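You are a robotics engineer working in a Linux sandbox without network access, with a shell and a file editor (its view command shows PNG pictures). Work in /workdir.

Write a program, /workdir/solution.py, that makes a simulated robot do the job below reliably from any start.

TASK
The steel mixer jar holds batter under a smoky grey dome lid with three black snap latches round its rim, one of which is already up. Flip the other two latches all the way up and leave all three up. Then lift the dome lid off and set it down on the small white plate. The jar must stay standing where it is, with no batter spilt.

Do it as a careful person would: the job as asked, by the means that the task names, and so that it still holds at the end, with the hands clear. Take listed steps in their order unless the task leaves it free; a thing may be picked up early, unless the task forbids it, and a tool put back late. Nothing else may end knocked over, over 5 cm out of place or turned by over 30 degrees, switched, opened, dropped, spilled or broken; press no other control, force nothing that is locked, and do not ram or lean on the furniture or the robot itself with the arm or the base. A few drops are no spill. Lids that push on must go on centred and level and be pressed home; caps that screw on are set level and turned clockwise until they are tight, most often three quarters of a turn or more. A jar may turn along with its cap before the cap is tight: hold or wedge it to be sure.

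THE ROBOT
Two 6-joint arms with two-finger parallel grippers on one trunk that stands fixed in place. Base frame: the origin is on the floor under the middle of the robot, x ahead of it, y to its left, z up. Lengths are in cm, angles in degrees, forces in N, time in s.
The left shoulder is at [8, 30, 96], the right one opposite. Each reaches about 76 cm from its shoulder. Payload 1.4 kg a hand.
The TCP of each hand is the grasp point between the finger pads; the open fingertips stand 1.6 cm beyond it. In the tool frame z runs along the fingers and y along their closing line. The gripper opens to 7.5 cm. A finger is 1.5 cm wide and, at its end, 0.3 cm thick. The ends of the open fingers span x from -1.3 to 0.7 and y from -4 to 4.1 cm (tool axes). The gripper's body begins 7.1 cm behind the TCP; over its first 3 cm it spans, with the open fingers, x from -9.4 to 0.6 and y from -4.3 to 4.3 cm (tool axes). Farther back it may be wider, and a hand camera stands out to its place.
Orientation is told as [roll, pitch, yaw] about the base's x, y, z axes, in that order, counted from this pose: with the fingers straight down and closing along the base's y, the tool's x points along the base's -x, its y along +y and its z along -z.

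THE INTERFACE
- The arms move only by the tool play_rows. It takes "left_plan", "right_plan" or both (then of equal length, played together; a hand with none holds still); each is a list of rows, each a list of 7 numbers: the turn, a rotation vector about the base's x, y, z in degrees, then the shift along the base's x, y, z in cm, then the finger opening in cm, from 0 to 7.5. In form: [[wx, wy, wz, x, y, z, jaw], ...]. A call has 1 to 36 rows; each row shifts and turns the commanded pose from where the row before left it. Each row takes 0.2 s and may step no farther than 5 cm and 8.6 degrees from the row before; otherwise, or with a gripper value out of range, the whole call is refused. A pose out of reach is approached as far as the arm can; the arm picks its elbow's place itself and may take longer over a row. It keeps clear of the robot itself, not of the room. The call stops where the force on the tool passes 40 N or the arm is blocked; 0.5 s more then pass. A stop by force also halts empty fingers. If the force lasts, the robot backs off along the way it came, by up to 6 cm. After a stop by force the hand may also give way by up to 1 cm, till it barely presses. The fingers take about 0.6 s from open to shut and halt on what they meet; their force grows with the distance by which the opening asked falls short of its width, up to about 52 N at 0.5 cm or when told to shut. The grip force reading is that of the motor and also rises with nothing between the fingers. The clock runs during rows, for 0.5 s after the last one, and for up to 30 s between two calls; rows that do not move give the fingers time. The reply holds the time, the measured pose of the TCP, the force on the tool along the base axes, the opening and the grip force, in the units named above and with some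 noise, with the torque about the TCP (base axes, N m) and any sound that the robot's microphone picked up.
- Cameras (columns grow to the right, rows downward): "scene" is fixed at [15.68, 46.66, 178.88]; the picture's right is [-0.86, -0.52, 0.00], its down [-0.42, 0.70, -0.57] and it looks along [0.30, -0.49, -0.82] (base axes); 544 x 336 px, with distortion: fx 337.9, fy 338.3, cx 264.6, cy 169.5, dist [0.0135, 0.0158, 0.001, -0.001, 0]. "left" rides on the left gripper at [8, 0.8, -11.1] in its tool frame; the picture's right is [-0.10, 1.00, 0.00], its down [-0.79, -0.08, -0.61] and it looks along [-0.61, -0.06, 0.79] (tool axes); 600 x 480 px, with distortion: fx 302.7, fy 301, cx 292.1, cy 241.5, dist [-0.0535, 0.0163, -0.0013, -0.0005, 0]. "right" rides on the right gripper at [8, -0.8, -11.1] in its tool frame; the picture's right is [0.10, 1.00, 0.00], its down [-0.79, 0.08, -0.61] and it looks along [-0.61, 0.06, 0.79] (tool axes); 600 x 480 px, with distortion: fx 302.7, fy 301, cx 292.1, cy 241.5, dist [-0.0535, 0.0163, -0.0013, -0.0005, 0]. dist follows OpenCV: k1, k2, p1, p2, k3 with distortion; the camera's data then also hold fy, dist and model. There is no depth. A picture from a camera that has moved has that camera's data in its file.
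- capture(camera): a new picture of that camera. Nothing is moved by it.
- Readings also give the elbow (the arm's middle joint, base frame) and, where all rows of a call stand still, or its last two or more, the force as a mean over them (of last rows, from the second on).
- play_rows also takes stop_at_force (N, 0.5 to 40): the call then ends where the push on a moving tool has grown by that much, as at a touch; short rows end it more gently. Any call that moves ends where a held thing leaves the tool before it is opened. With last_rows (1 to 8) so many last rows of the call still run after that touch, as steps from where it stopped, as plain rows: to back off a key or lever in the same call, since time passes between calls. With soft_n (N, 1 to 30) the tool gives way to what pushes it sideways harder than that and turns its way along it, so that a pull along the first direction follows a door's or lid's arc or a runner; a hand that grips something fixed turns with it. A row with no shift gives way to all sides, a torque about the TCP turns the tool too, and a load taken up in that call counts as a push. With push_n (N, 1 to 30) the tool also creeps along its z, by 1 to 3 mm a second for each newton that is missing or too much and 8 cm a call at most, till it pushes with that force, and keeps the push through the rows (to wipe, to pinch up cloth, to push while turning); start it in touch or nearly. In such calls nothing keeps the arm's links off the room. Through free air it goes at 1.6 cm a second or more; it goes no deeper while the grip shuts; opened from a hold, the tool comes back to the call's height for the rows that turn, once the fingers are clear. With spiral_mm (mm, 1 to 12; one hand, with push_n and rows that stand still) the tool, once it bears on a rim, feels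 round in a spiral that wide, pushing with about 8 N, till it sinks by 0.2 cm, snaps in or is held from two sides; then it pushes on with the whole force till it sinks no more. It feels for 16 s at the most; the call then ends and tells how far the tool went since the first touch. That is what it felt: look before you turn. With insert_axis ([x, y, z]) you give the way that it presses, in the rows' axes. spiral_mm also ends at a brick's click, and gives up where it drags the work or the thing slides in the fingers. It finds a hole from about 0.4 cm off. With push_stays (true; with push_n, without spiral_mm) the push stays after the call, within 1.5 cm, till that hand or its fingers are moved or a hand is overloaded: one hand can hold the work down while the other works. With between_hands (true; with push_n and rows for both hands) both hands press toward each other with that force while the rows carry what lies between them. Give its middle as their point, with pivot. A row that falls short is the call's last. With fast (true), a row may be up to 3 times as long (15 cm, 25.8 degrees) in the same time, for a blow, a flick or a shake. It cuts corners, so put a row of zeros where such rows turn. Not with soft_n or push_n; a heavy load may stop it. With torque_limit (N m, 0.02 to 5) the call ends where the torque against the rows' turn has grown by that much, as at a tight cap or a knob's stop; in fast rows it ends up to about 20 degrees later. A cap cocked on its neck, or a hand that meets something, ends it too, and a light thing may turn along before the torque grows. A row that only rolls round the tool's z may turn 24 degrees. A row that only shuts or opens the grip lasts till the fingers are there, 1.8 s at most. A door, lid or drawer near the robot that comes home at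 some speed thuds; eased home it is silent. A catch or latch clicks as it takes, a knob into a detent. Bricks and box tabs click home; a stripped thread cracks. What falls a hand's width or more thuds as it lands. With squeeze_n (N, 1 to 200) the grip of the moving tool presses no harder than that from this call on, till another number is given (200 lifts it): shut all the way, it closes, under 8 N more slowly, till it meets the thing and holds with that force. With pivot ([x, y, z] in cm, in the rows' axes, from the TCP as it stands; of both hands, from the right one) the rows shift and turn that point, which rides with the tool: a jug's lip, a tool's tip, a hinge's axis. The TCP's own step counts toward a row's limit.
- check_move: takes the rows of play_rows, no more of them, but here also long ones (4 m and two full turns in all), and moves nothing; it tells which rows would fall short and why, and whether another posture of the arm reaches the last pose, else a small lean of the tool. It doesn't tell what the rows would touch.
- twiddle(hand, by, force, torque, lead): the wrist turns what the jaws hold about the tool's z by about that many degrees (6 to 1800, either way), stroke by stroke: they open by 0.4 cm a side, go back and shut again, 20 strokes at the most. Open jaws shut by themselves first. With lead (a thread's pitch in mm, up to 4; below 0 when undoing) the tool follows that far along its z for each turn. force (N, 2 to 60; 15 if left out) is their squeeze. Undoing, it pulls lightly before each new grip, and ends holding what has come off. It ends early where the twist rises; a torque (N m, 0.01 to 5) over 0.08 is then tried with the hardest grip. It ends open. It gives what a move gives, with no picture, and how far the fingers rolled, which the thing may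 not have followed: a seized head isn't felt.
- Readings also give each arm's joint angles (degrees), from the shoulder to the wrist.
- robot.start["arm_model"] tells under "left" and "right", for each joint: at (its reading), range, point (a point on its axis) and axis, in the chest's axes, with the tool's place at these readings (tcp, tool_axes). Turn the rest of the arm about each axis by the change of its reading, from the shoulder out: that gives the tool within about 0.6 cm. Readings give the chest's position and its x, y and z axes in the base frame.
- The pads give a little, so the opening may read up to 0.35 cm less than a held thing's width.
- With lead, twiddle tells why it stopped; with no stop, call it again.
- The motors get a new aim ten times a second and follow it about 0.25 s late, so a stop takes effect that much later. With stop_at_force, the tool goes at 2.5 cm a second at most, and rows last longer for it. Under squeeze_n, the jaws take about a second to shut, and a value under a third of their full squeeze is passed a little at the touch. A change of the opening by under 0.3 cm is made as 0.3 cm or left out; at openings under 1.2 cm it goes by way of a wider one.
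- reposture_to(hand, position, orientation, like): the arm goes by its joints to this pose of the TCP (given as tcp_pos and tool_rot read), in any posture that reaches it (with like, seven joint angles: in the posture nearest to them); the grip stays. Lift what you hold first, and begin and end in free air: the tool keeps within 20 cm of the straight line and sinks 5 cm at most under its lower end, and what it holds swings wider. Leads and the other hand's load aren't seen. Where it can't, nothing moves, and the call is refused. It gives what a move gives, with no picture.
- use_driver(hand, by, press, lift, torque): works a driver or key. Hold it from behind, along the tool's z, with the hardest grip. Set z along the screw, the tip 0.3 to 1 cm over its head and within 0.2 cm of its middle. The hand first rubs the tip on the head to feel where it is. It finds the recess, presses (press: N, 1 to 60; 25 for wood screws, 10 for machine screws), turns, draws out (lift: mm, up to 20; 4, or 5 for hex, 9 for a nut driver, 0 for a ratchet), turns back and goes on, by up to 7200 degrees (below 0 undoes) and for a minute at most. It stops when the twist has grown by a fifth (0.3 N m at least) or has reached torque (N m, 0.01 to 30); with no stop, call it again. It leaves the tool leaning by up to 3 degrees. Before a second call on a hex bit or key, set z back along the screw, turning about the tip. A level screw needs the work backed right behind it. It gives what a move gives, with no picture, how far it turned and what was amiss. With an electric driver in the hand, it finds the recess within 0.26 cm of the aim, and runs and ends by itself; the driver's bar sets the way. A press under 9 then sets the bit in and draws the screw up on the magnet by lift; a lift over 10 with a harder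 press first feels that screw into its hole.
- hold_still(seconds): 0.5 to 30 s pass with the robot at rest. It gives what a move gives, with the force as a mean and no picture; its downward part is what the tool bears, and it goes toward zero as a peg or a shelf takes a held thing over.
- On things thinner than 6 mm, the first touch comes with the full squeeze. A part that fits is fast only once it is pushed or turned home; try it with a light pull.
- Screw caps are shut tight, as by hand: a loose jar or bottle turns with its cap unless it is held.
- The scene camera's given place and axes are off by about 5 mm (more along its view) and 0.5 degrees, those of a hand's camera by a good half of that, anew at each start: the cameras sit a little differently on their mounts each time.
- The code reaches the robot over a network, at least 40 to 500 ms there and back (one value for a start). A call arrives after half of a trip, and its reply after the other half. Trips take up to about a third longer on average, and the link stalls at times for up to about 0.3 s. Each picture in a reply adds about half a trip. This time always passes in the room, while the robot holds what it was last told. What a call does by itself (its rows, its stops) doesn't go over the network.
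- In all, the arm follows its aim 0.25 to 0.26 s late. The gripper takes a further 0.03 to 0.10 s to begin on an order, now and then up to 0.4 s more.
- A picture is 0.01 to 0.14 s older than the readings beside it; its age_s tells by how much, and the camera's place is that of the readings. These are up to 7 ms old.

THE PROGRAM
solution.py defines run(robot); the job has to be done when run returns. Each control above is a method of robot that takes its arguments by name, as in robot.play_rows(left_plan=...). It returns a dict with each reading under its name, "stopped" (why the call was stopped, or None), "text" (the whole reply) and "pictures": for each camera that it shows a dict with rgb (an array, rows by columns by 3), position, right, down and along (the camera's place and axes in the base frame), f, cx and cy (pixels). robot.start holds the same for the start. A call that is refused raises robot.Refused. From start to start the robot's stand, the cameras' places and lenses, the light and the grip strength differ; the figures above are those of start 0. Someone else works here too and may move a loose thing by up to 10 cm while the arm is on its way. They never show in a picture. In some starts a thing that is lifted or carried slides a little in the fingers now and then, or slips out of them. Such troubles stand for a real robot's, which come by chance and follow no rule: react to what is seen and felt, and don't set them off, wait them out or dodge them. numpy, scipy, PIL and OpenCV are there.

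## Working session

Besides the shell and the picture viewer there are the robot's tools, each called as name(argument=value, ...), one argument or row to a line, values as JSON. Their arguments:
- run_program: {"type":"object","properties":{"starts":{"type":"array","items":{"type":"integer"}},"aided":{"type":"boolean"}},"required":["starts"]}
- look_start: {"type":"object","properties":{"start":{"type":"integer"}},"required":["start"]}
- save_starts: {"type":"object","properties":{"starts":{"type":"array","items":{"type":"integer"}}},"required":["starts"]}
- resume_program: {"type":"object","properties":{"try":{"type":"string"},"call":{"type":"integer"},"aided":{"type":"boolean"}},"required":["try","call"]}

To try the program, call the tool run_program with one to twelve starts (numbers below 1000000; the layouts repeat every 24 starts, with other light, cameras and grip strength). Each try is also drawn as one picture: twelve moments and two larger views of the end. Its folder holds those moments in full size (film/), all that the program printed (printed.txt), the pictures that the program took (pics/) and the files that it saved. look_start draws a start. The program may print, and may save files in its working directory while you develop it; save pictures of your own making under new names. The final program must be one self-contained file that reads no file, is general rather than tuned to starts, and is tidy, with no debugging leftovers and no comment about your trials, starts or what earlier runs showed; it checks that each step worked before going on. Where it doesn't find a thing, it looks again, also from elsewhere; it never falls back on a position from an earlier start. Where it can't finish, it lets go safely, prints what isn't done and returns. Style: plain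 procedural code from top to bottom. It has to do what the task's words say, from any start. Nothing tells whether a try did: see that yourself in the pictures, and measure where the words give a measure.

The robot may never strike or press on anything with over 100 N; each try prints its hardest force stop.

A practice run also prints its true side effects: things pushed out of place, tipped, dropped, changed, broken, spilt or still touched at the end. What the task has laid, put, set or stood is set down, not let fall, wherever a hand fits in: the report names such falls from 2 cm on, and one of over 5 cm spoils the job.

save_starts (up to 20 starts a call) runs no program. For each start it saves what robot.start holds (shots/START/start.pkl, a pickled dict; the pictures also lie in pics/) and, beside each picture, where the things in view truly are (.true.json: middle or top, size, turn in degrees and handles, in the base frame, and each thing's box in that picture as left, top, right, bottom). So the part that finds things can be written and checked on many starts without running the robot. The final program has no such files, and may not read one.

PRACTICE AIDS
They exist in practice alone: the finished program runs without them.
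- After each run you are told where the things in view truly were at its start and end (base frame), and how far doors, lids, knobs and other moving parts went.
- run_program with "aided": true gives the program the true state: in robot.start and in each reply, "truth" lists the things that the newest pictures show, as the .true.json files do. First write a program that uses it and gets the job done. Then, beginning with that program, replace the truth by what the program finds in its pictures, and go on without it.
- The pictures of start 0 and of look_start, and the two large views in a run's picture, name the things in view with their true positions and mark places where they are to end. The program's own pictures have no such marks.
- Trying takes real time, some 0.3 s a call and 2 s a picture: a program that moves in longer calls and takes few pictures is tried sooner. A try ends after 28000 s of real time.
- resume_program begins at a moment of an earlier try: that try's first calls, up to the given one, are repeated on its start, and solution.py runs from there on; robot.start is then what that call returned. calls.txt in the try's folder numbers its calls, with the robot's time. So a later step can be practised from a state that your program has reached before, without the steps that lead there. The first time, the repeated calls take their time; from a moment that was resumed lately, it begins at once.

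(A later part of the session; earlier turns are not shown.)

run_program(
  starts=[200,201,202,203,204,205,206,207,208,209,210,211],
)

```text
start 200: the program ran to its end; ended at 165 s after 125 calls; force stops 0; side effects: none; picture: runs/024_start200/film.png
truly, at the start (base frame, cm): back lid clamp middle [51.7, -5.9, 107.8], turned to -0.0 degrees (shut 0.0, open 115.0); right lid clamp middle [51.8, 8.0, 107.8], turned to -0.0 degrees (shut 0.0, open 115.0); mixer jar middle [57.4, 0.7, 99.4], turned -13.0 degrees; side plate middle [44.0, 27.0, 91.0], turned -90.0 degrees; dome lid middle [56.0, 1.0, 111.7], turned -13.0 degrees; lid stopper middle [56.3, 0.9, 117.1], turned -13.0 degrees; potato stick middle [64.0, -37.5, 93.3], turned 58.0 degrees; purple spoon middle [69.9, 32.2, 90.7], turned -6.0 degrees; potato stick middle [65.6, -42.3, 92.2], turned -17.0 degrees; black board middle [62.0, 1.9, 90.4], turned -50.0 degrees; potato stick middle [66.1, -40.5, 92.9], turned -2.0 degrees; potato stick middle [66.7, -43.5, 92.5], turned -5.0 degrees; potato stick middle [66.3, -41.3, 91.9], turned -15.0 degrees
truly, at the end (base frame, cm): back lid clamp middle [44.9, 18.2, 95.3], turned to 114.4 degrees (shut 0.0, open 115.0); right lid clamp middle [36.5, 30.4, 94.9], turned to 114.4 degrees (shut 0.0, open 115.0); mixer jar middle [57.7, 0.9, 99.4], turned -14.0 degrees; lid stopper middle [44.5, 27.0, 101.1], turned 22.0 degrees; dome lid middle [44.4, 26.9, 95.6], turned 22.0 degrees; side plate middle [44.0, 27.0, 91.0], turned -90.0 degrees; front lid clamp middle [51.5, 31.7, 95.3], turned to 114.0 degrees (shut 0.0, open 115.0); potato stick middle [64.0, -37.5, 93.3], turned 58.0 degrees; potato stick middle [66.1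, -40.5, 92.9], turned -2.0 degrees; potato stick middle [65.6, -42.3, 92.2], turned -17.0 degrees; potato stick middle [66.9, -38.3, 92.3], turned -23.0 degrees; potato stick middle [66.9, -39.2, 92.1], turned -20.0 degrees; potato stick middle [66.3, -41.3, 91.9], turned -15.0 degrees; scalloped glass bowl middle [67.0, -39.5, 92.6], turned -90.0 degrees; potato stick middle [67.6, -36.8, 92.0], turned -22.0 degrees; potato stick middle [66.7, -43.5, 92.5], turned -5.0 degrees
truly, parts that move: back lid clamp turns from 0 (shut) to 115 (open) degrees: -0 at the start, -0 to 115 on the way, 114.4 at the end; right lid clamp turns from 0 (shut) to 115 (open) degrees: -0 at the start, -0 to 115 on the way, 114.4 at the end; front lid clamp turns from 0 (shut) to 115 (open) degrees: 114.8 at the start, 114 to 114.8 on the way, 114 at the end
Done: the three latches are up and the lid lies on the plate.

start 201: the program ran to its end; ended at 187 s after 127 calls; force stops 0; side effects: none; picture: runs/024_start201/film.png
truly, at the start (base frame, cm): back lid clamp middle [56.7, -5.9, 107.8], turned to -0.0 degrees (shut 0.0, open 115.0); right lid clamp middle [56.8, 8.0, 107.8], turned to -0.0 degrees (shut 0.0, open 115.0); mixer jar middle [62.4, 0.7, 99.4], turned -13.0 degrees; side plate middle [49.0, 27.0, 91.0], turned -90.0 degrees; right pot cupboard door middle [38.9, -32.4, 51.0], turned to 0.0 degrees (shut 0.0, open 108.0); potato stick middle [69.0, -37.5, 93.3], turned 58.0 degrees; potato stick middle [71.1, -40.5, 92.9], turned -2.0 degrees; potato stick middle [70.6, -42.3, 92.2], turned -17.0 degrees; left pot cupboard door middle [38.9, 12.4, 51.0], turned to 0.0 degrees (shut 0.0, open 108.0); scalloped glass bowl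 middle [72.0, -39.5, 92.6], turned -90.0 degrees; potato stick middle [71.7, -43.5, 92.5], turned -5.0 degrees; potato stick middle [74.1, -38.2, 92.3], turned -21.0 degrees
truly, at the end (base frame, cm): back lid clamp middle [49.7, 18.1, 95.3], turned to 114.4 degrees (shut 0.0, open 115.0); right lid clamp middle [42.0, 30.8, 94.7], turned to 113.9 degrees (shut 0.0, open 115.0); mixer jar middle [62.6, 0.5, 99.4], turned -14.0 degrees; lid stopper middle [49.7, 26.9, 101.1], turned 19.0 degrees; dome lid middle [49.7, 26.8, 95.6], turned 19.0 degrees; side plate middle [49.0, 27.0, 91.0], turned -89.0 degrees; front lid clamp middle [57.2, 31.2, 95.5], turned to 113.2 degrees (shut 0.0, open 115.0); potato stick middle [69.0, -37.5, 93.3], turned 58.0 degrees; potato stick middle [71.1, -40.5, 92.9], turned -2.0 degrees; potato stick middle [70.6, -42.3, 92.2], turned -17.0 degrees; potato stick middle [71.9, -38.3, 92.3], turned -23.0 degrees; potato stick middle [71.9, -39.2, 92.1], turned -20.0 degrees; potato stick middle [71.3, -41.3, 91.9], turned -15.0 degrees; scalloped glass bowl middle [72.0, -39.5, 92.6], turned -90.0 degrees; potato stick middle [71.7, -43.5, 92.5], turned -5.0 degrees; potato stick middle [72.5, -40.5, 92.1], turned -19.0 degrees
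truly, parts that move: back lid clamp turns from 0 (shut) to 115 (open) degrees: -0 at the start, -0 to 115 on the way, 114.4 at the end; right lid clamp turns from 0 (shut) to 115 (open) degrees: -0 at the start, -0 to 115 on the way, 113.9 at the end; right pot cupboard door turns from 0 (shut) to 108 (open) degrees: 0 at the start, 0 to 0 on the way, 0 at the end; left pot cupboard door turns from 0 (shut) to 108 (open) degrees: 0 at the start, 0 to 0 on the way, 0 at the end; front lid clamp turns from 0 (shut) to 115 (open) degrees: 114.8 at the start, 113.2 to 114.8 on the way, 113.2 at the end
Done: the three latches are up and the lid lies on the plate.

start 202: the program ran to its end; ended at 199 s after 132 calls; force stops 0; side effects: none; picture: runs/024_start202/film.png
truly, at the start (base frame, cm): back lid clamp middle [51.7, -10.9, 107.8], turned to -0.0 degrees (shut 0.0, open 115.0); right lid clamp middle [51.8, 3.0, 107.8], turned to -0.0 degrees (shut 0.0, open 115.0); mixer jar middle [57.4, -4.3, 99.4], turned -13.0 degrees; side plate middle [44.0, 22.0, 91.0], turned -90.0 degrees; potato stick middle [64.0, -42.5, 93.3], turned 58.0 degrees; potato stick middle [66.1, -45.5, 92.9], turned -2.0 degrees; purple spoon middle [69.9, 27.2, 90.7], turned -6.0 degrees; dome lid middle [56.0, -4.0, 111.7], turned -13.0 degrees; potato stick middle [66.3, -46.3, 91.9], turned -15.0 degrees; potato stick middle [66.7, -48.5, 92.5], turned -5.0 degrees; potato stick middle [66.9, -43.3, 92.3], turned -23.0 degrees; potato stick middle [66.9, -44.2, 92.1], turned -20.0 degrees; scalloped glass bowl middle [67.0, -44.5, 92.6], turned -90.0 degrees; potato stick middle [67.5, -45.5, 92.1], turned -19.0 degrees; potato stick middle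 [67.6, -41.8, 92.0], turned -22.0 degrees; lid stopper middle [56.3, -4.1, 117.1], turned -13.0 degrees
truly, at the end (base frame, cm): back lid clamp middle [45.1, 13.1, 95.3], turned to 113.9 degrees (shut 0.0, open 115.0); right lid clamp middle [36.7, 25.2, 94.8], turned to 114.3 degrees (shut 0.0, open 115.0); mixer jar middle [57.2, -4.3, 99.4], turned -12.0 degrees; lid stopper middle [44.6, 22.0, 101.1], turned 23.0 degrees; dome lid middle [44.6, 21.8, 95.6], turned 23.0 degrees; side plate middle [44.0, 22.0, 91.0], turned -90.0 degrees; front lid clamp middle [51.7, 26.7, 95.4], turned to 113.4 degrees (shut 0.0, open 115.0); potato stick middle [64.0, -42.5, 93.3], turned 58.0 degrees; potato stick middle [66.1, -45.5, 92.9], turned -2.0 degrees; potato stick middle [66.9, -43.3, 92.3], turned -23.0 degrees; potato stick middle [66.9, -44.2, 92.1], turned -20.0 degrees; potato stick middle [67.6, -41.8, 92.0], turned -22.0 degrees; potato stick middle [65.6, -47.3, 92.2], turned -17.0 degrees; scalloped glass bowl middle [67.0, -44.5, 92.6], turned -90.0 degrees; potato stick middle [66.3, -46.3, 91.9], turned -15.0 degrees; potato stick middle [68.3, -39.7, 91.3], turned -15.0 degrees
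truly, parts that move: back lid clamp turns from 0 (shut) to 115 (open) degrees: -0 at the start, -0 to 115 on the way, 113.9 at the end; right lid clamp turns from 0 (shut) to 115 (open) degrees: -0 at the start, -0 to 115 on the way, 114.3 at the end; front lid clamp turns from 0 (shut) to 115 (open) degrees: 114.8 at the start, 113.4 to 114.8 on the way, 113.4 at the end
Done: the three latches are up and the lid lies on the plate.

start 203: the program ran to its end; ended at 178 s after 125 calls; force stops 0; side effects: none; picture: runs/024_start203/film.png
truly, at the start (base frame, cm): back lid clamp middle [51.7, -5.9, 107.8], turned to -0.0 degrees (shut 0.0, open 115.0); right lid clamp middle [51.8, 8.0, 107.8], turned to -0.0 degrees (shut 0.0, open 115.0); mixer jar middle [57.4, 0.7, 99.4], turned -13.0 degrees; side plate middle [44.0, 27.0, 91.0], turned -90.0 degrees; potato stick middle [64.0, -37.5, 93.3], turned 58.0 degrees; potato stick middle [65.6, -42.3, 92.2], turned -17.0 degrees; potato stick middle [66.1, -40.5, 92.9], turned -2.0 degrees; potato stick middle [66.7, -43.5, 92.5], turned -5.0 degrees; potato stick middle [66.3, -41.3, 91.9], turned -15.0 degrees; potato stick middle [66.9, -39.2, 92.1], turned -20.0 degrees; potato stick middle [66.9, -38.3, 92.3], turned -23.0 degrees
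truly, at the end (base frame, cm): back lid clamp middle [45.3, 18.0, 95.4], turned to 114.1 degrees (shut 0.0, open 115.0); right lid clamp middle [36.7, 30.0, 94.7], turned to 113.7 degrees (shut 0.0, open 115.0); mixer jar middle [57.4, 0.8, 99.4], turned -14.0 degrees; lid stopper middle [44.6, 26.9, 101.1], turned 24.0 degrees; dome lid middle [44.7, 26.7, 95.6], turned 24.0 degrees; side plate middle [44.0, 27.0, 91.0], turned -90.0 degrees; front lid clamp middle [51.7, 31.7, 95.4], turned to 112.9 degrees (shut 0.0, open 115.0); potato stick middle [64.0, -37.5, 93.3], turned 58.0 degrees; potato stick middle [66.1, -40.5, 92.9], turned -2.0 degrees; potato stick middle [65.6, -42.3, 92.2], turned -17.0 degrees; potato stick middle [66.9, -38.3, 92.3], turned -23.0 degrees; potato stick middle [66.9, -39.2, 92.1], turned -20.0 degrees; potato stick middle [66.3, -41.3, 91.9], turned -15.0 degrees; scalloped glass bowl middle [67.0, -39.5, 92.6], turned -90.0 degrees; potato stick middle [67.6, -36.8, 92.0], turned -22.0 degrees; potato stick middle [66.7, -43.5, 92.5], turned -5.0 degrees
truly, parts that move: back lid clamp turns from 0 (shut) to 115 (open) degrees: -0 at the start, -0 to 115 on the way, 114.1 at the end; right lid clamp turns from 0 (shut) to 115 (open) degrees: -0 at the start, -0 to 115 on the way, 113.7 at the end; front lid clamp turns from 0 (shut) to 115 (open) degrees: 114.8 at the start, 112.9 to 114.8 on the way, 112.9 at the end
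Done: the three latches are up and the lid lies on the plate.

start 204: the program ran to its end; ended at 184 s after 127 calls; force stops 0; side effects: none; picture: runs/024_start204/film.png
truly, at the start (base frame, cm): back lid clamp middle [51.7, -10.9, 107.8], turned to -0.0 degrees (shut 0.0, open 115.0); right lid clamp middle [51.8, 3.0, 107.8], turned to -0.0 degrees (shut 0.0, open 115.0); mixer jar middle [57.4, -4.3, 99.4], turned -13.0 degrees; side plate middle [44.0, 22.0, 91.0], turned -90.0 degrees; potato stick middle [64.0, -42.5, 93.3], turned 58.0 degrees; purple spoon middle [69.9, 27.2, 90.7], turned -6.0 degrees; dome lid middle [56.0, -4.0, 111.7], turned -13.0 degrees; potato stick middle [65.6, -47.3, 92.2], turned -17.0 degrees; potato stick middle [66.1, -45.5, 92.9], turned -2.0 degrees; potato stick middle [66.7, -48.5, 92.5], turned -5.0 degrees; lid stopper middle [56.3, -4.1, 117.1], turned -13.0 degrees; potato stick middle [66.9, -43.3, 92.3], turned -23.0 degrees; potato stick middle [66.9, -44.2, 92.1], turned -20.0 degrees; scalloped glass bowl middle [67.0, -44.5, 92.6], turned -90.0 degrees
truly, at the end (base frame, cm): back lid clamp middle [44.9, 13.1, 95.3], turned to 114.2 degrees (shut 0.0, open 115.0); right lid clamp middle [36.8, 25.5, 94.8], turned to 113.9 degrees (shut 0.0, open 115.0); mixer jar middle [57.5, -4.4, 99.4], turned -13.0 degrees; lid stopper middle [44.6, 21.9, 101.1], turned 21.0 degrees; dome lid middle [44.6, 21.7, 95.6], turned 21.0 degrees; side plate middle [44.0, 22.0, 91.0], turned -90.0 degrees; front lid clamp middle [51.9, 26.4, 95.4], turned to 113.5 degrees (shut 0.0, open 115.0); potato stick middle [64.0, -42.5, 93.3], turned 58.0 degrees; potato stick middle [66.1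, -45.5, 92.9], turned -2.0 degrees; potato stick middle [66.9, -43.3, 92.3], turned -23.0 degrees; potato stick middle [65.6, -47.3, 92.2], turned -17.0 degrees; potato stick middle [66.9, -44.2, 92.1], turned -20.0 degrees; potato stick middle [67.6, -41.8, 92.0], turned -22.0 degrees; scalloped glass bowl middle [67.0, -44.5, 92.6], turned -90.0 degrees; potato stick middle [66.3, -46.3, 91.9], turned -15.0 degrees; potato stick middle [67.5, -45.5, 92.1], turned -19.0 degrees
truly, parts that move: back lid clamp turns from 0 (shut) to 115 (open) degrees: -0 at the start, -0 to 115 on the way, 114.2 at the end; right lid clamp turns from 0 (shut) to 115 (open) degrees: -0 at the start, -0 to 115 on the way, 113.9 at the end; front lid clamp turns from 0 (shut) to 115 (open) degrees: 114.8 at the start, 113.5 to 114.8 on the way, 113.5 at the end
Done: the three latches are up and the lid lies on the plate.

start 205: the program ran to its end; ended at 204 s after 124 calls; force stops 0; side effects: none; picture: runs/024_start205/film.png
truly, at the start (base frame, cm): back lid clamp middle [51.7, -5.9, 107.8], turned to -0.0 degrees (shut 0.0, open 115.0); right lid clamp middle [51.8, 8.0, 107.8], turned to -0.0 degrees (shut 0.0, open 115.0); mixer jar middle [57.4, 0.7, 99.4], turned -13.0 degrees; side plate middle [44.0, 27.0, 91.0], turned -90.0 degrees; dome lid middle [56.0, 1.0, 111.7], turned -13.0 degrees; lid stopper middle [56.3, 0.9, 117.1], turned -13.0 degrees; purple spoon middle [69.9, 32.2, 90.7], turned -6.0 degrees; potato stick middle [64.0, -37.5, 93.3], turned 58.0 degrees; potato stick middle [66.1, -40.5, 92.9], turned -2.0 degrees; black board middle [62.0, 1.9, 90.4], turned -50.0 degrees; potato stick middle [66.7, -43.5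, 92.5], turned -5.0 degrees; potato stick middle [66.3, -41.3, 91.9], turned -15.0 degrees
truly, at the end (base frame, cm): back lid clamp middle [45.3, 18.1, 95.2], turned to 114.2 degrees (shut 0.0, open 115.0); right lid clamp middle [37.0, 30.3, 94.8], turned to 114.2 degrees (shut 0.0, open 115.0); mixer jar middle [57.6, 0.8, 99.4], turned -13.0 degrees; lid stopper middle [44.8, 26.9, 101.1], turned 22.0 degrees; dome lid middle [44.9, 26.8, 95.6], turned 22.0 degrees; side plate middle [44.1, 26.8, 91.0], turned -88.0 degrees; front lid clamp middle [52.0, 31.7, 95.5], turned to 113.6 degrees (shut 0.0, open 115.0); potato stick middle [64.0, -37.5, 93.3], turned 58.0 degrees; potato stick middle [66.1, -40.5, 92.9], turned -2.0 degrees; potato stick middle [65.6, -42.3, 92.2], turned -17.0 degrees; potato stick middle [66.9, -38.3, 92.3], turned -23.0 degrees; potato stick middle [66.9, -39.2, 92.1], turned -20.0 degrees; potato stick middle [66.3, -41.3, 91.9], turned -15.0 degrees; scalloped glass bowl middle [67.0, -39.5, 92.6], turned -90.0 degrees; potato stick middle [67.6, -36.8, 92.0], turned -22.0 degrees; potato stick middle [66.7, -43.5, 92.5], turned -5.0 degrees
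truly, parts that move: back lid clamp turns from 0 (shut) to 115 (open) degrees: -0 at the start, -0 to 115 on the way, 114.2 at the end; right lid clamp turns from 0 (shut) to 115 (open) degrees: -0 at the start, -0 to 115 on the way, 114.2 at the end; front lid clamp turns from 0 (shut) to 115 (open) degrees: 114.8 at the start, 113.6 to 114.8 on the way, 113.6 at the end
Done: the three latches are up and the lid lies on the plate.

start 206: the program ran to its end; ended at 161 s after 131 calls; force stops 0; side effects: none; picture: runs/024_start206/film.png
truly, at the start (base frame, cm): back lid clamp middle [51.7, -5.9, 107.8], turned to -0.0 degrees (shut 0.0, open 115.0); right lid clamp middle [51.8, 8.0, 107.8], turned to -0.0 degrees (shut 0.0, open 115.0); mixer jar middle [57.4, 0.7, 99.4], turned -13.0 degrees; side plate middle [44.0, 27.0, 91.0], turned -90.0 degrees; dome lid middle [56.0, 1.0, 111.7], turned -13.0 degrees; lid stopper middle [56.3, 0.9, 117.1], turned -13.0 degrees; potato stick middle [64.0, -37.5, 93.3], turned 58.0 degrees; purple spoon middle [69.9, 32.2, 90.7], turned -6.0 degrees; potato stick middle [65.6, -42.3, 92.2], turned -17.0 degrees; black board middle [62.0, 1.9, 90.4], turned -50.0 degrees; potato stick middle [66.1, -40.5, 92.9], turned -2.0 degrees; potato stick middle [66.7, -43.5, 92.5], turned -5.0 degrees
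truly, at the end (base frame, cm): back lid clamp middle [45.0, 18.2, 95.3], turned to 114.4 degrees (shut 0.0, open 115.0); right lid clamp middle [36.9, 30.5, 94.7], turned to 114.4 degrees (shut 0.0, open 115.0); mixer jar middle [57.4, 0.5, 99.4], turned -12.0 degrees; lid stopper middle [44.6, 27.0, 101.1], turned 21.0 degrees; dome lid middle [44.7, 26.8, 95.6], turned 21.0 degrees; side plate middle [44.0, 26.9, 91.0], turned -89.0 degrees; front lid clamp middle [51.9, 31.6, 95.5], turned to 113.8 degrees (shut 0.0, open 115.0); potato stick middle [64.0, -37.5, 93.3], turned 58.0 degrees; potato stick middle [66.1, -40.5, 92.9], turned -2.0 degrees; potato stick middle [65.6, -42.3, 92.2], turned -17.0 degrees; potato stick middle [66.9, -38.3, 92.3], turned -23.0 degrees; potato stick middle [66.9, -39.2, 92.1], turned -20.0 degrees; potato stick middle [66.3, -41.3, 91.9], turned -15.0 degrees; scalloped glass bowl middle [67.0, -39.5, 92.6], turned -90.0 degrees; potato stick middle [66.7, -43.5, 92.5], turned -5.0 degrees; potato stick middle [67.5, -40.5, 92.1], turned -19.0 degrees
truly, parts that move: back lid clamp turns from 0 (shut) to 115 (open) degrees: -0 at the start, -0 to 115 on the way, 114.4 at the end; right lid clamp turns from 0 (shut) to 115 (open) degrees: -0 at the start, -0 to 115 on the way, 114.4 at the end; front lid clamp turns from 0 (shut) to 115 (open) degrees: 114.8 at the start, 113.8 to 114.8 on the way, 113.8 at the end
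Done: the three latches are up and the lid lies on the plate.

start 207: the program ran to its end; ended at 166 s after 125 calls; force stops 0; side effects: none; picture: runs/024_start207/film.png
truly, at the start (base frame, cm): back lid clamp middle [51.7, -5.9, 107.8], turned to -0.0 degrees (shut 0.0, open 115.0); right lid clamp middle [51.8, 8.0, 107.8], turned to -0.0 degrees (shut 0.0, open 115.0); mixer jar middle [57.4, 0.7, 99.4], turned -13.0 degrees; side plate middle [44.0, 27.0, 91.0], turned -90.0 degrees; dome lid middle [56.0, 1.0, 111.7], turned -13.0 degrees; lid stopper middle [56.3, 0.9, 117.1], turned -13.0 degrees; purple spoon middle [69.9, 32.2, 90.7], turned -6.0 degrees; potato stick middle [65.6, -42.3, 92.2], turned -17.0 degrees; potato stick middle [66.1, -40.5, 92.9], turned -2.0 degrees; potato stick middle [66.7, -43.5, 92.5], turned -5.0 degrees; potato stick middle [66.3, -41.3, 91.9], turned -15.0 degrees; black board middle [62.0, 1.9, 90.4], turned -50.0 degrees; potato stick middle [66.9, -38.3, 92.3], turned -23.0 degrees; scalloped glass bowl middle [67.0, -39.5, 92.6], turned -90.0 degrees; potato stick middle [67.5, -40.5, 92.1], turned -19.0 degrees
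truly, at the end (base frame, cm): back lid clamp middle [45.0, 18.1, 95.4], turned to 114.1 degrees (shut 0.0, open 115.0); right lid clamp middle [36.5, 30.2, 94.9], turned to 114.1 degrees (shut 0.0, open 115.0); mixer jar middle [57.0, -0.1, 99.4], turned -14.0 degrees; lid stopper middle [44.5, 26.9, 101.1], turned 22.0 degrees; dome lid middle [44.4, 26.7, 95.6], turned 22.0 degrees; side plate middle [44.0, 27.0, 91.0], turned -90.0 degrees; front lid clamp middle [51.6, 31.7, 95.3], turned to 113.3 degrees (shut 0.0, open 115.0); potato stick middle [64.0, -37.5, 93.3], turned 58.0 degrees; potato stick middle [66.1, -40.5, 92.9], turned -2.0 degrees; potato stick middle [65.6, -42.3, 92.2], turned -17.0 degrees; potato stick middle [66.9, -38.3, 92.3], turned -23.0 degrees; potato stick middle [66.9, -39.2, 92.1], turned -20.0 degrees; potato stick middle [66.3, -41.3, 91.9], turned -15.0 degrees; scalloped glass bowl middle [67.0, -39.5, 92.6], turned -90.0 degrees; potato stick middle [67.6, -36.8, 92.0], turned -22.0 degrees; potato stick middle [66.7, -43.5, 92.5], turned -5.0 degrees
truly, parts that move: back lid clamp turns from 0 (shut) to 115 (open) degrees: -0 at the start, -0 to 115 on the way, 114.1 at the end; right lid clamp turns from 0 (shut) to 115 (open) degrees: -0 at the start, -0 to 115 on the way, 114.1 at the end; front lid clamp turns from 0 (shut) to 115 (open) degrees: 114.8 at the start, 113.3 to 114.8 on the way, 113.3 at the end
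Done: the three latches are up and the lid lies on the plate.

start 208: the program ran to its end; ended at 279 s after 150 calls; force stops 0; side effects: none; picture: runs/024_start208/film.png
truly, at the start (base frame, cm): back lid clamp middle [51.7, -5.9, 107.8], turned to -0.0 degrees (shut 0.0, open 115.0); right lid clamp middle [51.8, 8.0, 107.8], turned to -0.0 degrees (shut 0.0, open 115.0); mixer jar middle [57.4, 0.7, 99.4], turned -13.0 degrees; side plate middle [44.0, 27.0, 91.0], turned -90.0 degrees; dome lid middle [56.0, 1.0, 111.7], turned -13.0 degrees; lid stopper middle [56.3, 0.9, 117.1], turned -13.0 degrees; purple spoon middle [69.9, 32.2, 90.7], turned -6.0 degrees; black board middle [62.0, 1.9, 90.4], turned -50.0 degrees; potato stick middle [66.1, -40.5, 92.9], turned -2.0 degrees; potato stick middle [66.7, -43.5, 92.5], turned -5.0 degrees
truly, at the end (base frame, cm): back lid clamp middle [44.5, 18.1, 95.3], turned to 113.6 degrees (shut 0.0, open 115.0); right lid clamp middle [37.1, 30.9, 94.7], turned to 114.2 degrees (shut 0.0, open 115.0); mixer jar middle [57.5, 0.8, 99.4], turned -15.0 degrees; lid stopper middle [44.6, 26.9, 101.1], turned 18.0 degrees; dome lid middle [44.7, 26.8, 95.6], turned 18.0 degrees; side plate middle [44.0, 27.0, 91.0], turned -90.0 degrees; front lid clamp middle [52.2, 31.1, 95.5], turned to 113.6 degrees (shut 0.0, open 115.0); potato stick middle [64.0, -37.5, 93.3], turned 58.0 degrees; potato stick middle [66.1, -40.5, 92.9], turned -2.0 degrees; potato stick middle [65.6, -42.3, 92.2], turned -17.0 degrees; potato stick middle [66.9, -38.3, 92.3], turned -23.0 degrees; potato stick middle [66.9, -39.2, 92.1], turned -20.0 degrees; potato stick middle [66.3, -41.3, 91.9],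 turned -15.0 degrees; scalloped glass bowl middle [67.0, -39.5, 92.6], turned -90.0 degrees; potato stick middle [67.6, -36.8, 92.0], turned -22.0 degrees; potato stick middle [66.7, -43.5, 92.5], turned -5.0 degrees
truly, parts that move: back lid clamp turns from 0 (shut) to 115 (open) degrees: -0 at the start, -0 to 114.3 on the way, 113.6 at the end; right lid clamp turns from 0 (shut) to 115 (open) degrees: -0 at the start, -0 to 115 on the way, 114.2 at the end; front lid clamp turns from 0 (shut) to 115 (open) degrees: 114.8 at the start, 113.6 to 114.8 on the way, 113.6 at the end
Done: the three latches are up and the lid lies on the plate.

start 209: the program ran to its end; ended at 186 s after 135 calls; force stops 0; side effects: none; picture: runs/024_start209/film.png
truly, at the start (base frame, cm): back lid clamp middle [51.7, -5.9, 107.8], turned to -0.0 degrees (shut 0.0, open 115.0); right lid clamp middle [51.8, 8.0, 107.8], turned to -0.0 degrees (shut 0.0, open 115.0); mixer jar middle [57.4, 0.7, 99.4], turned -13.0 degrees; side plate middle [44.0, 27.0, 91.0], turned -90.0 degrees; dome lid middle [56.0, 1.0, 111.7], turned -13.0 degrees; lid stopper middle [56.3, 0.9, 117.1], turned -13.0 degrees; potato stick middle [64.0, -37.5, 93.3], turned 58.0 degrees; purple spoon middle [69.9, 32.2, 90.7], turned -6.0 degrees; potato stick middle [65.6, -42.3, 92.2], turned -17.0 degrees; potato stick middle [66.1, -40.5, 92.9], turned -2.0 degrees; potato stick middle [66.7, -43.5, 92.5], turned -5.0 degrees; black board middle [62.0, 1.9, 90.4], turned -50.0 degrees; potato stick middle [66.9, -38.3, 92.3], turned -23.0 degrees; scalloped glass bowl middle [67.0, -39.5, 92.6], turned -90.0 degrees
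truly, at the end (base frame, cm): back lid clamp middle [45.0, 18.1, 95.3], turned to 114.3 degrees (shut 0.0, open 115.0); right lid clamp middle [37.0, 30.5, 94.7], turned to 114.2 degrees (shut 0.0, open 115.0); mixer jar middle [57.3, 0.9, 99.4], turned -14.0 degrees; lid stopper middle [44.7, 26.9, 101.1], turned 20.0 degrees; dome lid middle [44.8, 26.7, 95.6], turned 20.0 degrees; side plate middle [44.1, 26.9, 91.0], turned -89.0 degrees; front lid clamp middle [52.1, 31.4, 95.5], turned to 113.7 degrees (shut 0.0, open 115.0); potato stick middle [64.0, -37.5, 93.3], turned 58.0 degrees; potato stick middle [66.1, -40.5, 92.9], turned -2.0 degrees; potato stick middle [65.6, -42.3, 92.2], turned -17.0 degrees; potato stick middle [66.9, -38.3, 92.3], turned -23.0 degrees; potato stick middle [66.9, -39.2, 92.1], turned -20.0 degrees; potato stick middle [66.3, -41.3, 91.9], turned -15.0 degrees; scalloped glass bowl middle [67.0, -39.5, 92.6], turned -90.0 degrees; potato stick middle [66.7, -43.5, 92.5], turned -5.0 degrees; potato stick middle [67.5, -40.5, 92.1], turned -19.0 degrees
truly, parts that move: back lid clamp turns from 0 (shut) to 115 (open) degrees: -0 at the start, -0 to 115 on the way, 114.3 at the end; right lid clamp turns from 0 (shut) to 115 (open) degrees: -0 at the start, -0 to 115 on the way, 114.2 at the end; front lid clamp turns from 0 (shut) to 115 (open) degrees: 114.8 at the start, 113.7 to 114.8 on the way, 113.7 at the end
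Done: the three latches are up and the lid lies on the plate.

start 210: the program ran to its end; ended at 171 s after 131 calls; force stops 0; side effects: none; picture: runs/024_start210/film.png
truly, at the start (base frame, cm): back lid clamp middle [51.7, -5.9, 107.8], turned to -0.0 degrees (shut 0.0, open 115.0); right lid clamp middle [51.8, 8.0, 107.8], turned to -0.0 degrees (shut 0.0, open 115.0); mixer jar middle [57.4, 0.7, 99.4], turned -13.0 degrees; side plate middle [44.0, 27.0, 91.0], turned -90.0 degrees; dome lid middle [56.0, 1.0, 111.7], turned -13.0 degrees; lid stopper middle [56.3, 0.9, 117.1], turned -13.0 degrees; potato stick middle [64.0, -37.5, 93.3], turned 58.0 degrees; black board middle [62.0, 1.9, 90.4], turned -50.0 degrees; potato stick middle [65.6, -42.3, 92.2], turned -17.0 degrees; potato stick middle [66.1, -40.5, 92.9], turned -2.0 degrees; potato stick middle [66.7, -43.5, 92.5], turned -5.0 degrees
truly, at the end (base frame, cm): back lid clamp middle [44.6, 18.2, 95.2], turned to 114.3 degrees (shut 0.0, open 115.0); right lid clamp middle [37.1, 30.9, 94.8], turned to 114.2 degrees (shut 0.0, open 115.0); mixer jar middle [57.4, 0.9, 99.4], turned -14.0 degrees; lid stopper middle [44.7, 27.0, 101.1], turned 18.0 degrees; dome lid middle [44.7, 26.9, 95.6], turned 18.0 degrees; side plate middle [44.0, 26.9, 91.0], turned -89.0 degrees; front lid clamp middle [52.2, 31.3, 95.6], turned to 113.8 degrees (shut 0.0, open 115.0); potato stick middle [64.0, -37.5, 93.3], turned 58.0 degrees; potato stick middle [66.1, -40.5, 92.9], turned -2.0 degrees; potato stick middle [65.6, -42.3, 92.2], turned -17.0 degrees; potato stick middle [66.9, -38.3, 92.3], turned -23.0 degrees; potato stick middle [66.9, -39.2, 92.1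], turned -20.0 degrees; potato stick middle [66.3, -41.3, 91.9], turned -15.0 degrees; scalloped glass bowl middle [67.0, -39.5, 92.6], turned -90.0 degrees; potato stick middle [67.6, -36.8, 92.0], turned -22.0 degrees; potato stick middle [66.7, -43.5, 92.5], turned -5.0 degrees
truly, parts that move: back lid clamp turns from 0 (shut) to 115 (open) degrees: -0 at the start, -0 to 115 on the way, 114.3 at the end; right lid clamp turns from 0 (shut) to 115 (open) degrees: -0 at the start, -0 to 115 on the way, 114.2 at the end; front lid clamp turns from 0 (shut) to 115 (open) degrees: 114.8 at the start, 113.8 to 114.8 on the way, 113.8 at the end
Done: the three latches are up and the lid lies on the plate.

start 211: the program ran to its end; ended at 214 s after 138 calls; force stops 0; side effects: none; picture: runs/024_start211/film.png
truly, at the start (base frame, cm): back lid clamp middle [51.7, -5.9, 107.8], turned to -0.0 degrees (shut 0.0, open 115.0); right lid clamp middle [51.8, 8.0, 107.8], turned to -0.0 degrees (shut 0.0, open 115.0); mixer jar middle [57.4, 0.7, 99.4], turned -13.0 degrees; side plate middle [44.0, 27.0, 91.0], turned -90.0 degrees; dome lid middle [56.0, 1.0, 111.7], turned -13.0 degrees; lid stopper middle [56.3, 0.9, 117.1], turned -13.0 degrees; potato stick middle [64.0, -37.5, 93.3], turned 58.0 degrees; purple spoon middle [69.9, 32.2, 90.7], turned -6.0 degrees; potato stick middle [65.6, -42.3, 92.2], turned -17.0 degrees; potato stick middle [66.1, -40.5, 92.9], turned -2.0 degrees; potato stick middle [66.7, -43.5, 92.5], turned -5.0 degrees; black board middle [62.0, 1.9, 90.4], turned -50.0 degrees; potato stick middle [66.9, -39.2, 92.1], turned -20.0 degrees; potato stick middle [66.9, -38.3, 92.3], turned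 -23.0 degrees; scalloped glass bowl middle [67.0, -39.5, 92.6], turned -90.0 degrees
truly, at the end (base frame, cm): back lid clamp middle [45.1, 18.2, 95.3], turned to 113.9 degrees (shut 0.0, open 115.0); right lid clamp middle [36.8, 30.5, 94.7], turned to 113.6 degrees (shut 0.0, open 115.0); mixer jar middle [57.5, 0.8, 99.4], turned -15.0 degrees; lid stopper middle [44.6, 27.0, 101.1], turned 22.0 degrees; dome lid middle [44.7, 26.8, 95.6], turned 22.0 degrees; side plate middle [44.1, 26.9, 91.0], turned -89.0 degrees; front lid clamp middle [51.9, 31.7, 95.5], turned to 113.0 degrees (shut 0.0, open 115.0); potato stick middle [64.0, -37.5, 93.3], turned 58.0 degrees; potato stick middle [66.1, -40.5, 92.9], turned -2.0 degrees; potato stick middle [65.6, -42.3, 92.2], turned -17.0 degrees; potato stick middle [66.9, -38.3, 92.3], turned -23.0 degrees; potato stick middle [66.9, -39.2, 92.1], turned -20.0 degrees; potato stick middle [66.3, -41.3, 91.9], turned -15.0 degrees; scalloped glass bowl middle [67.0, -39.5, 92.6], turned -90.0 degrees; potato stick middle [67.6, -36.8, 92.0], turned -22.0 degrees; potato stick middle [66.7, -43.5, 92.5], turned -5.0 degrees
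truly, parts that move: back lid clamp turns from 0 (shut) to 115 (open) degrees: -0 at the start, -0 to 115 on the way, 113.9 at the end; right lid clamp turns from 0 (shut) to 115 (open) degrees: -0 at the start, -0 to 115 on the way, 113.6 at the end; front lid clamp turns from 0 (shut) to 115 (open) degrees: 114.8 at the start, 113 to 114.8 on the way, 113 at the end
Done: the three latches are up and the lid lies on the plate.
```

```bash
cd /workdir; wc -l solution.py; md5sum solution.py; ls runs | tail -14; for s in 207 208; do echo == $s; cat runs/024_start$s/printed.txt | tail -20; ls runs/024_start$s; done
```

```text
928 solution.py
b0da8485154bdb4d0bbe7e4d92ea99b4  solution.py
023_start23
023_start6
024_start200
024_start201
024_start202
024_start203
024_start204
024_start205
024_start206
024_start207
024_start208
024_start209
024_start210
024_start211
== 207
Done: the three latches are up and the lid lies on the plate.
calls.txt
film
film.png
pics
printed.txt
solution.py
== 208
Done: the three latches are up and the lid lies on the plate.
calls.txt
film
film.png
pics
printed.txt
solution.py
```

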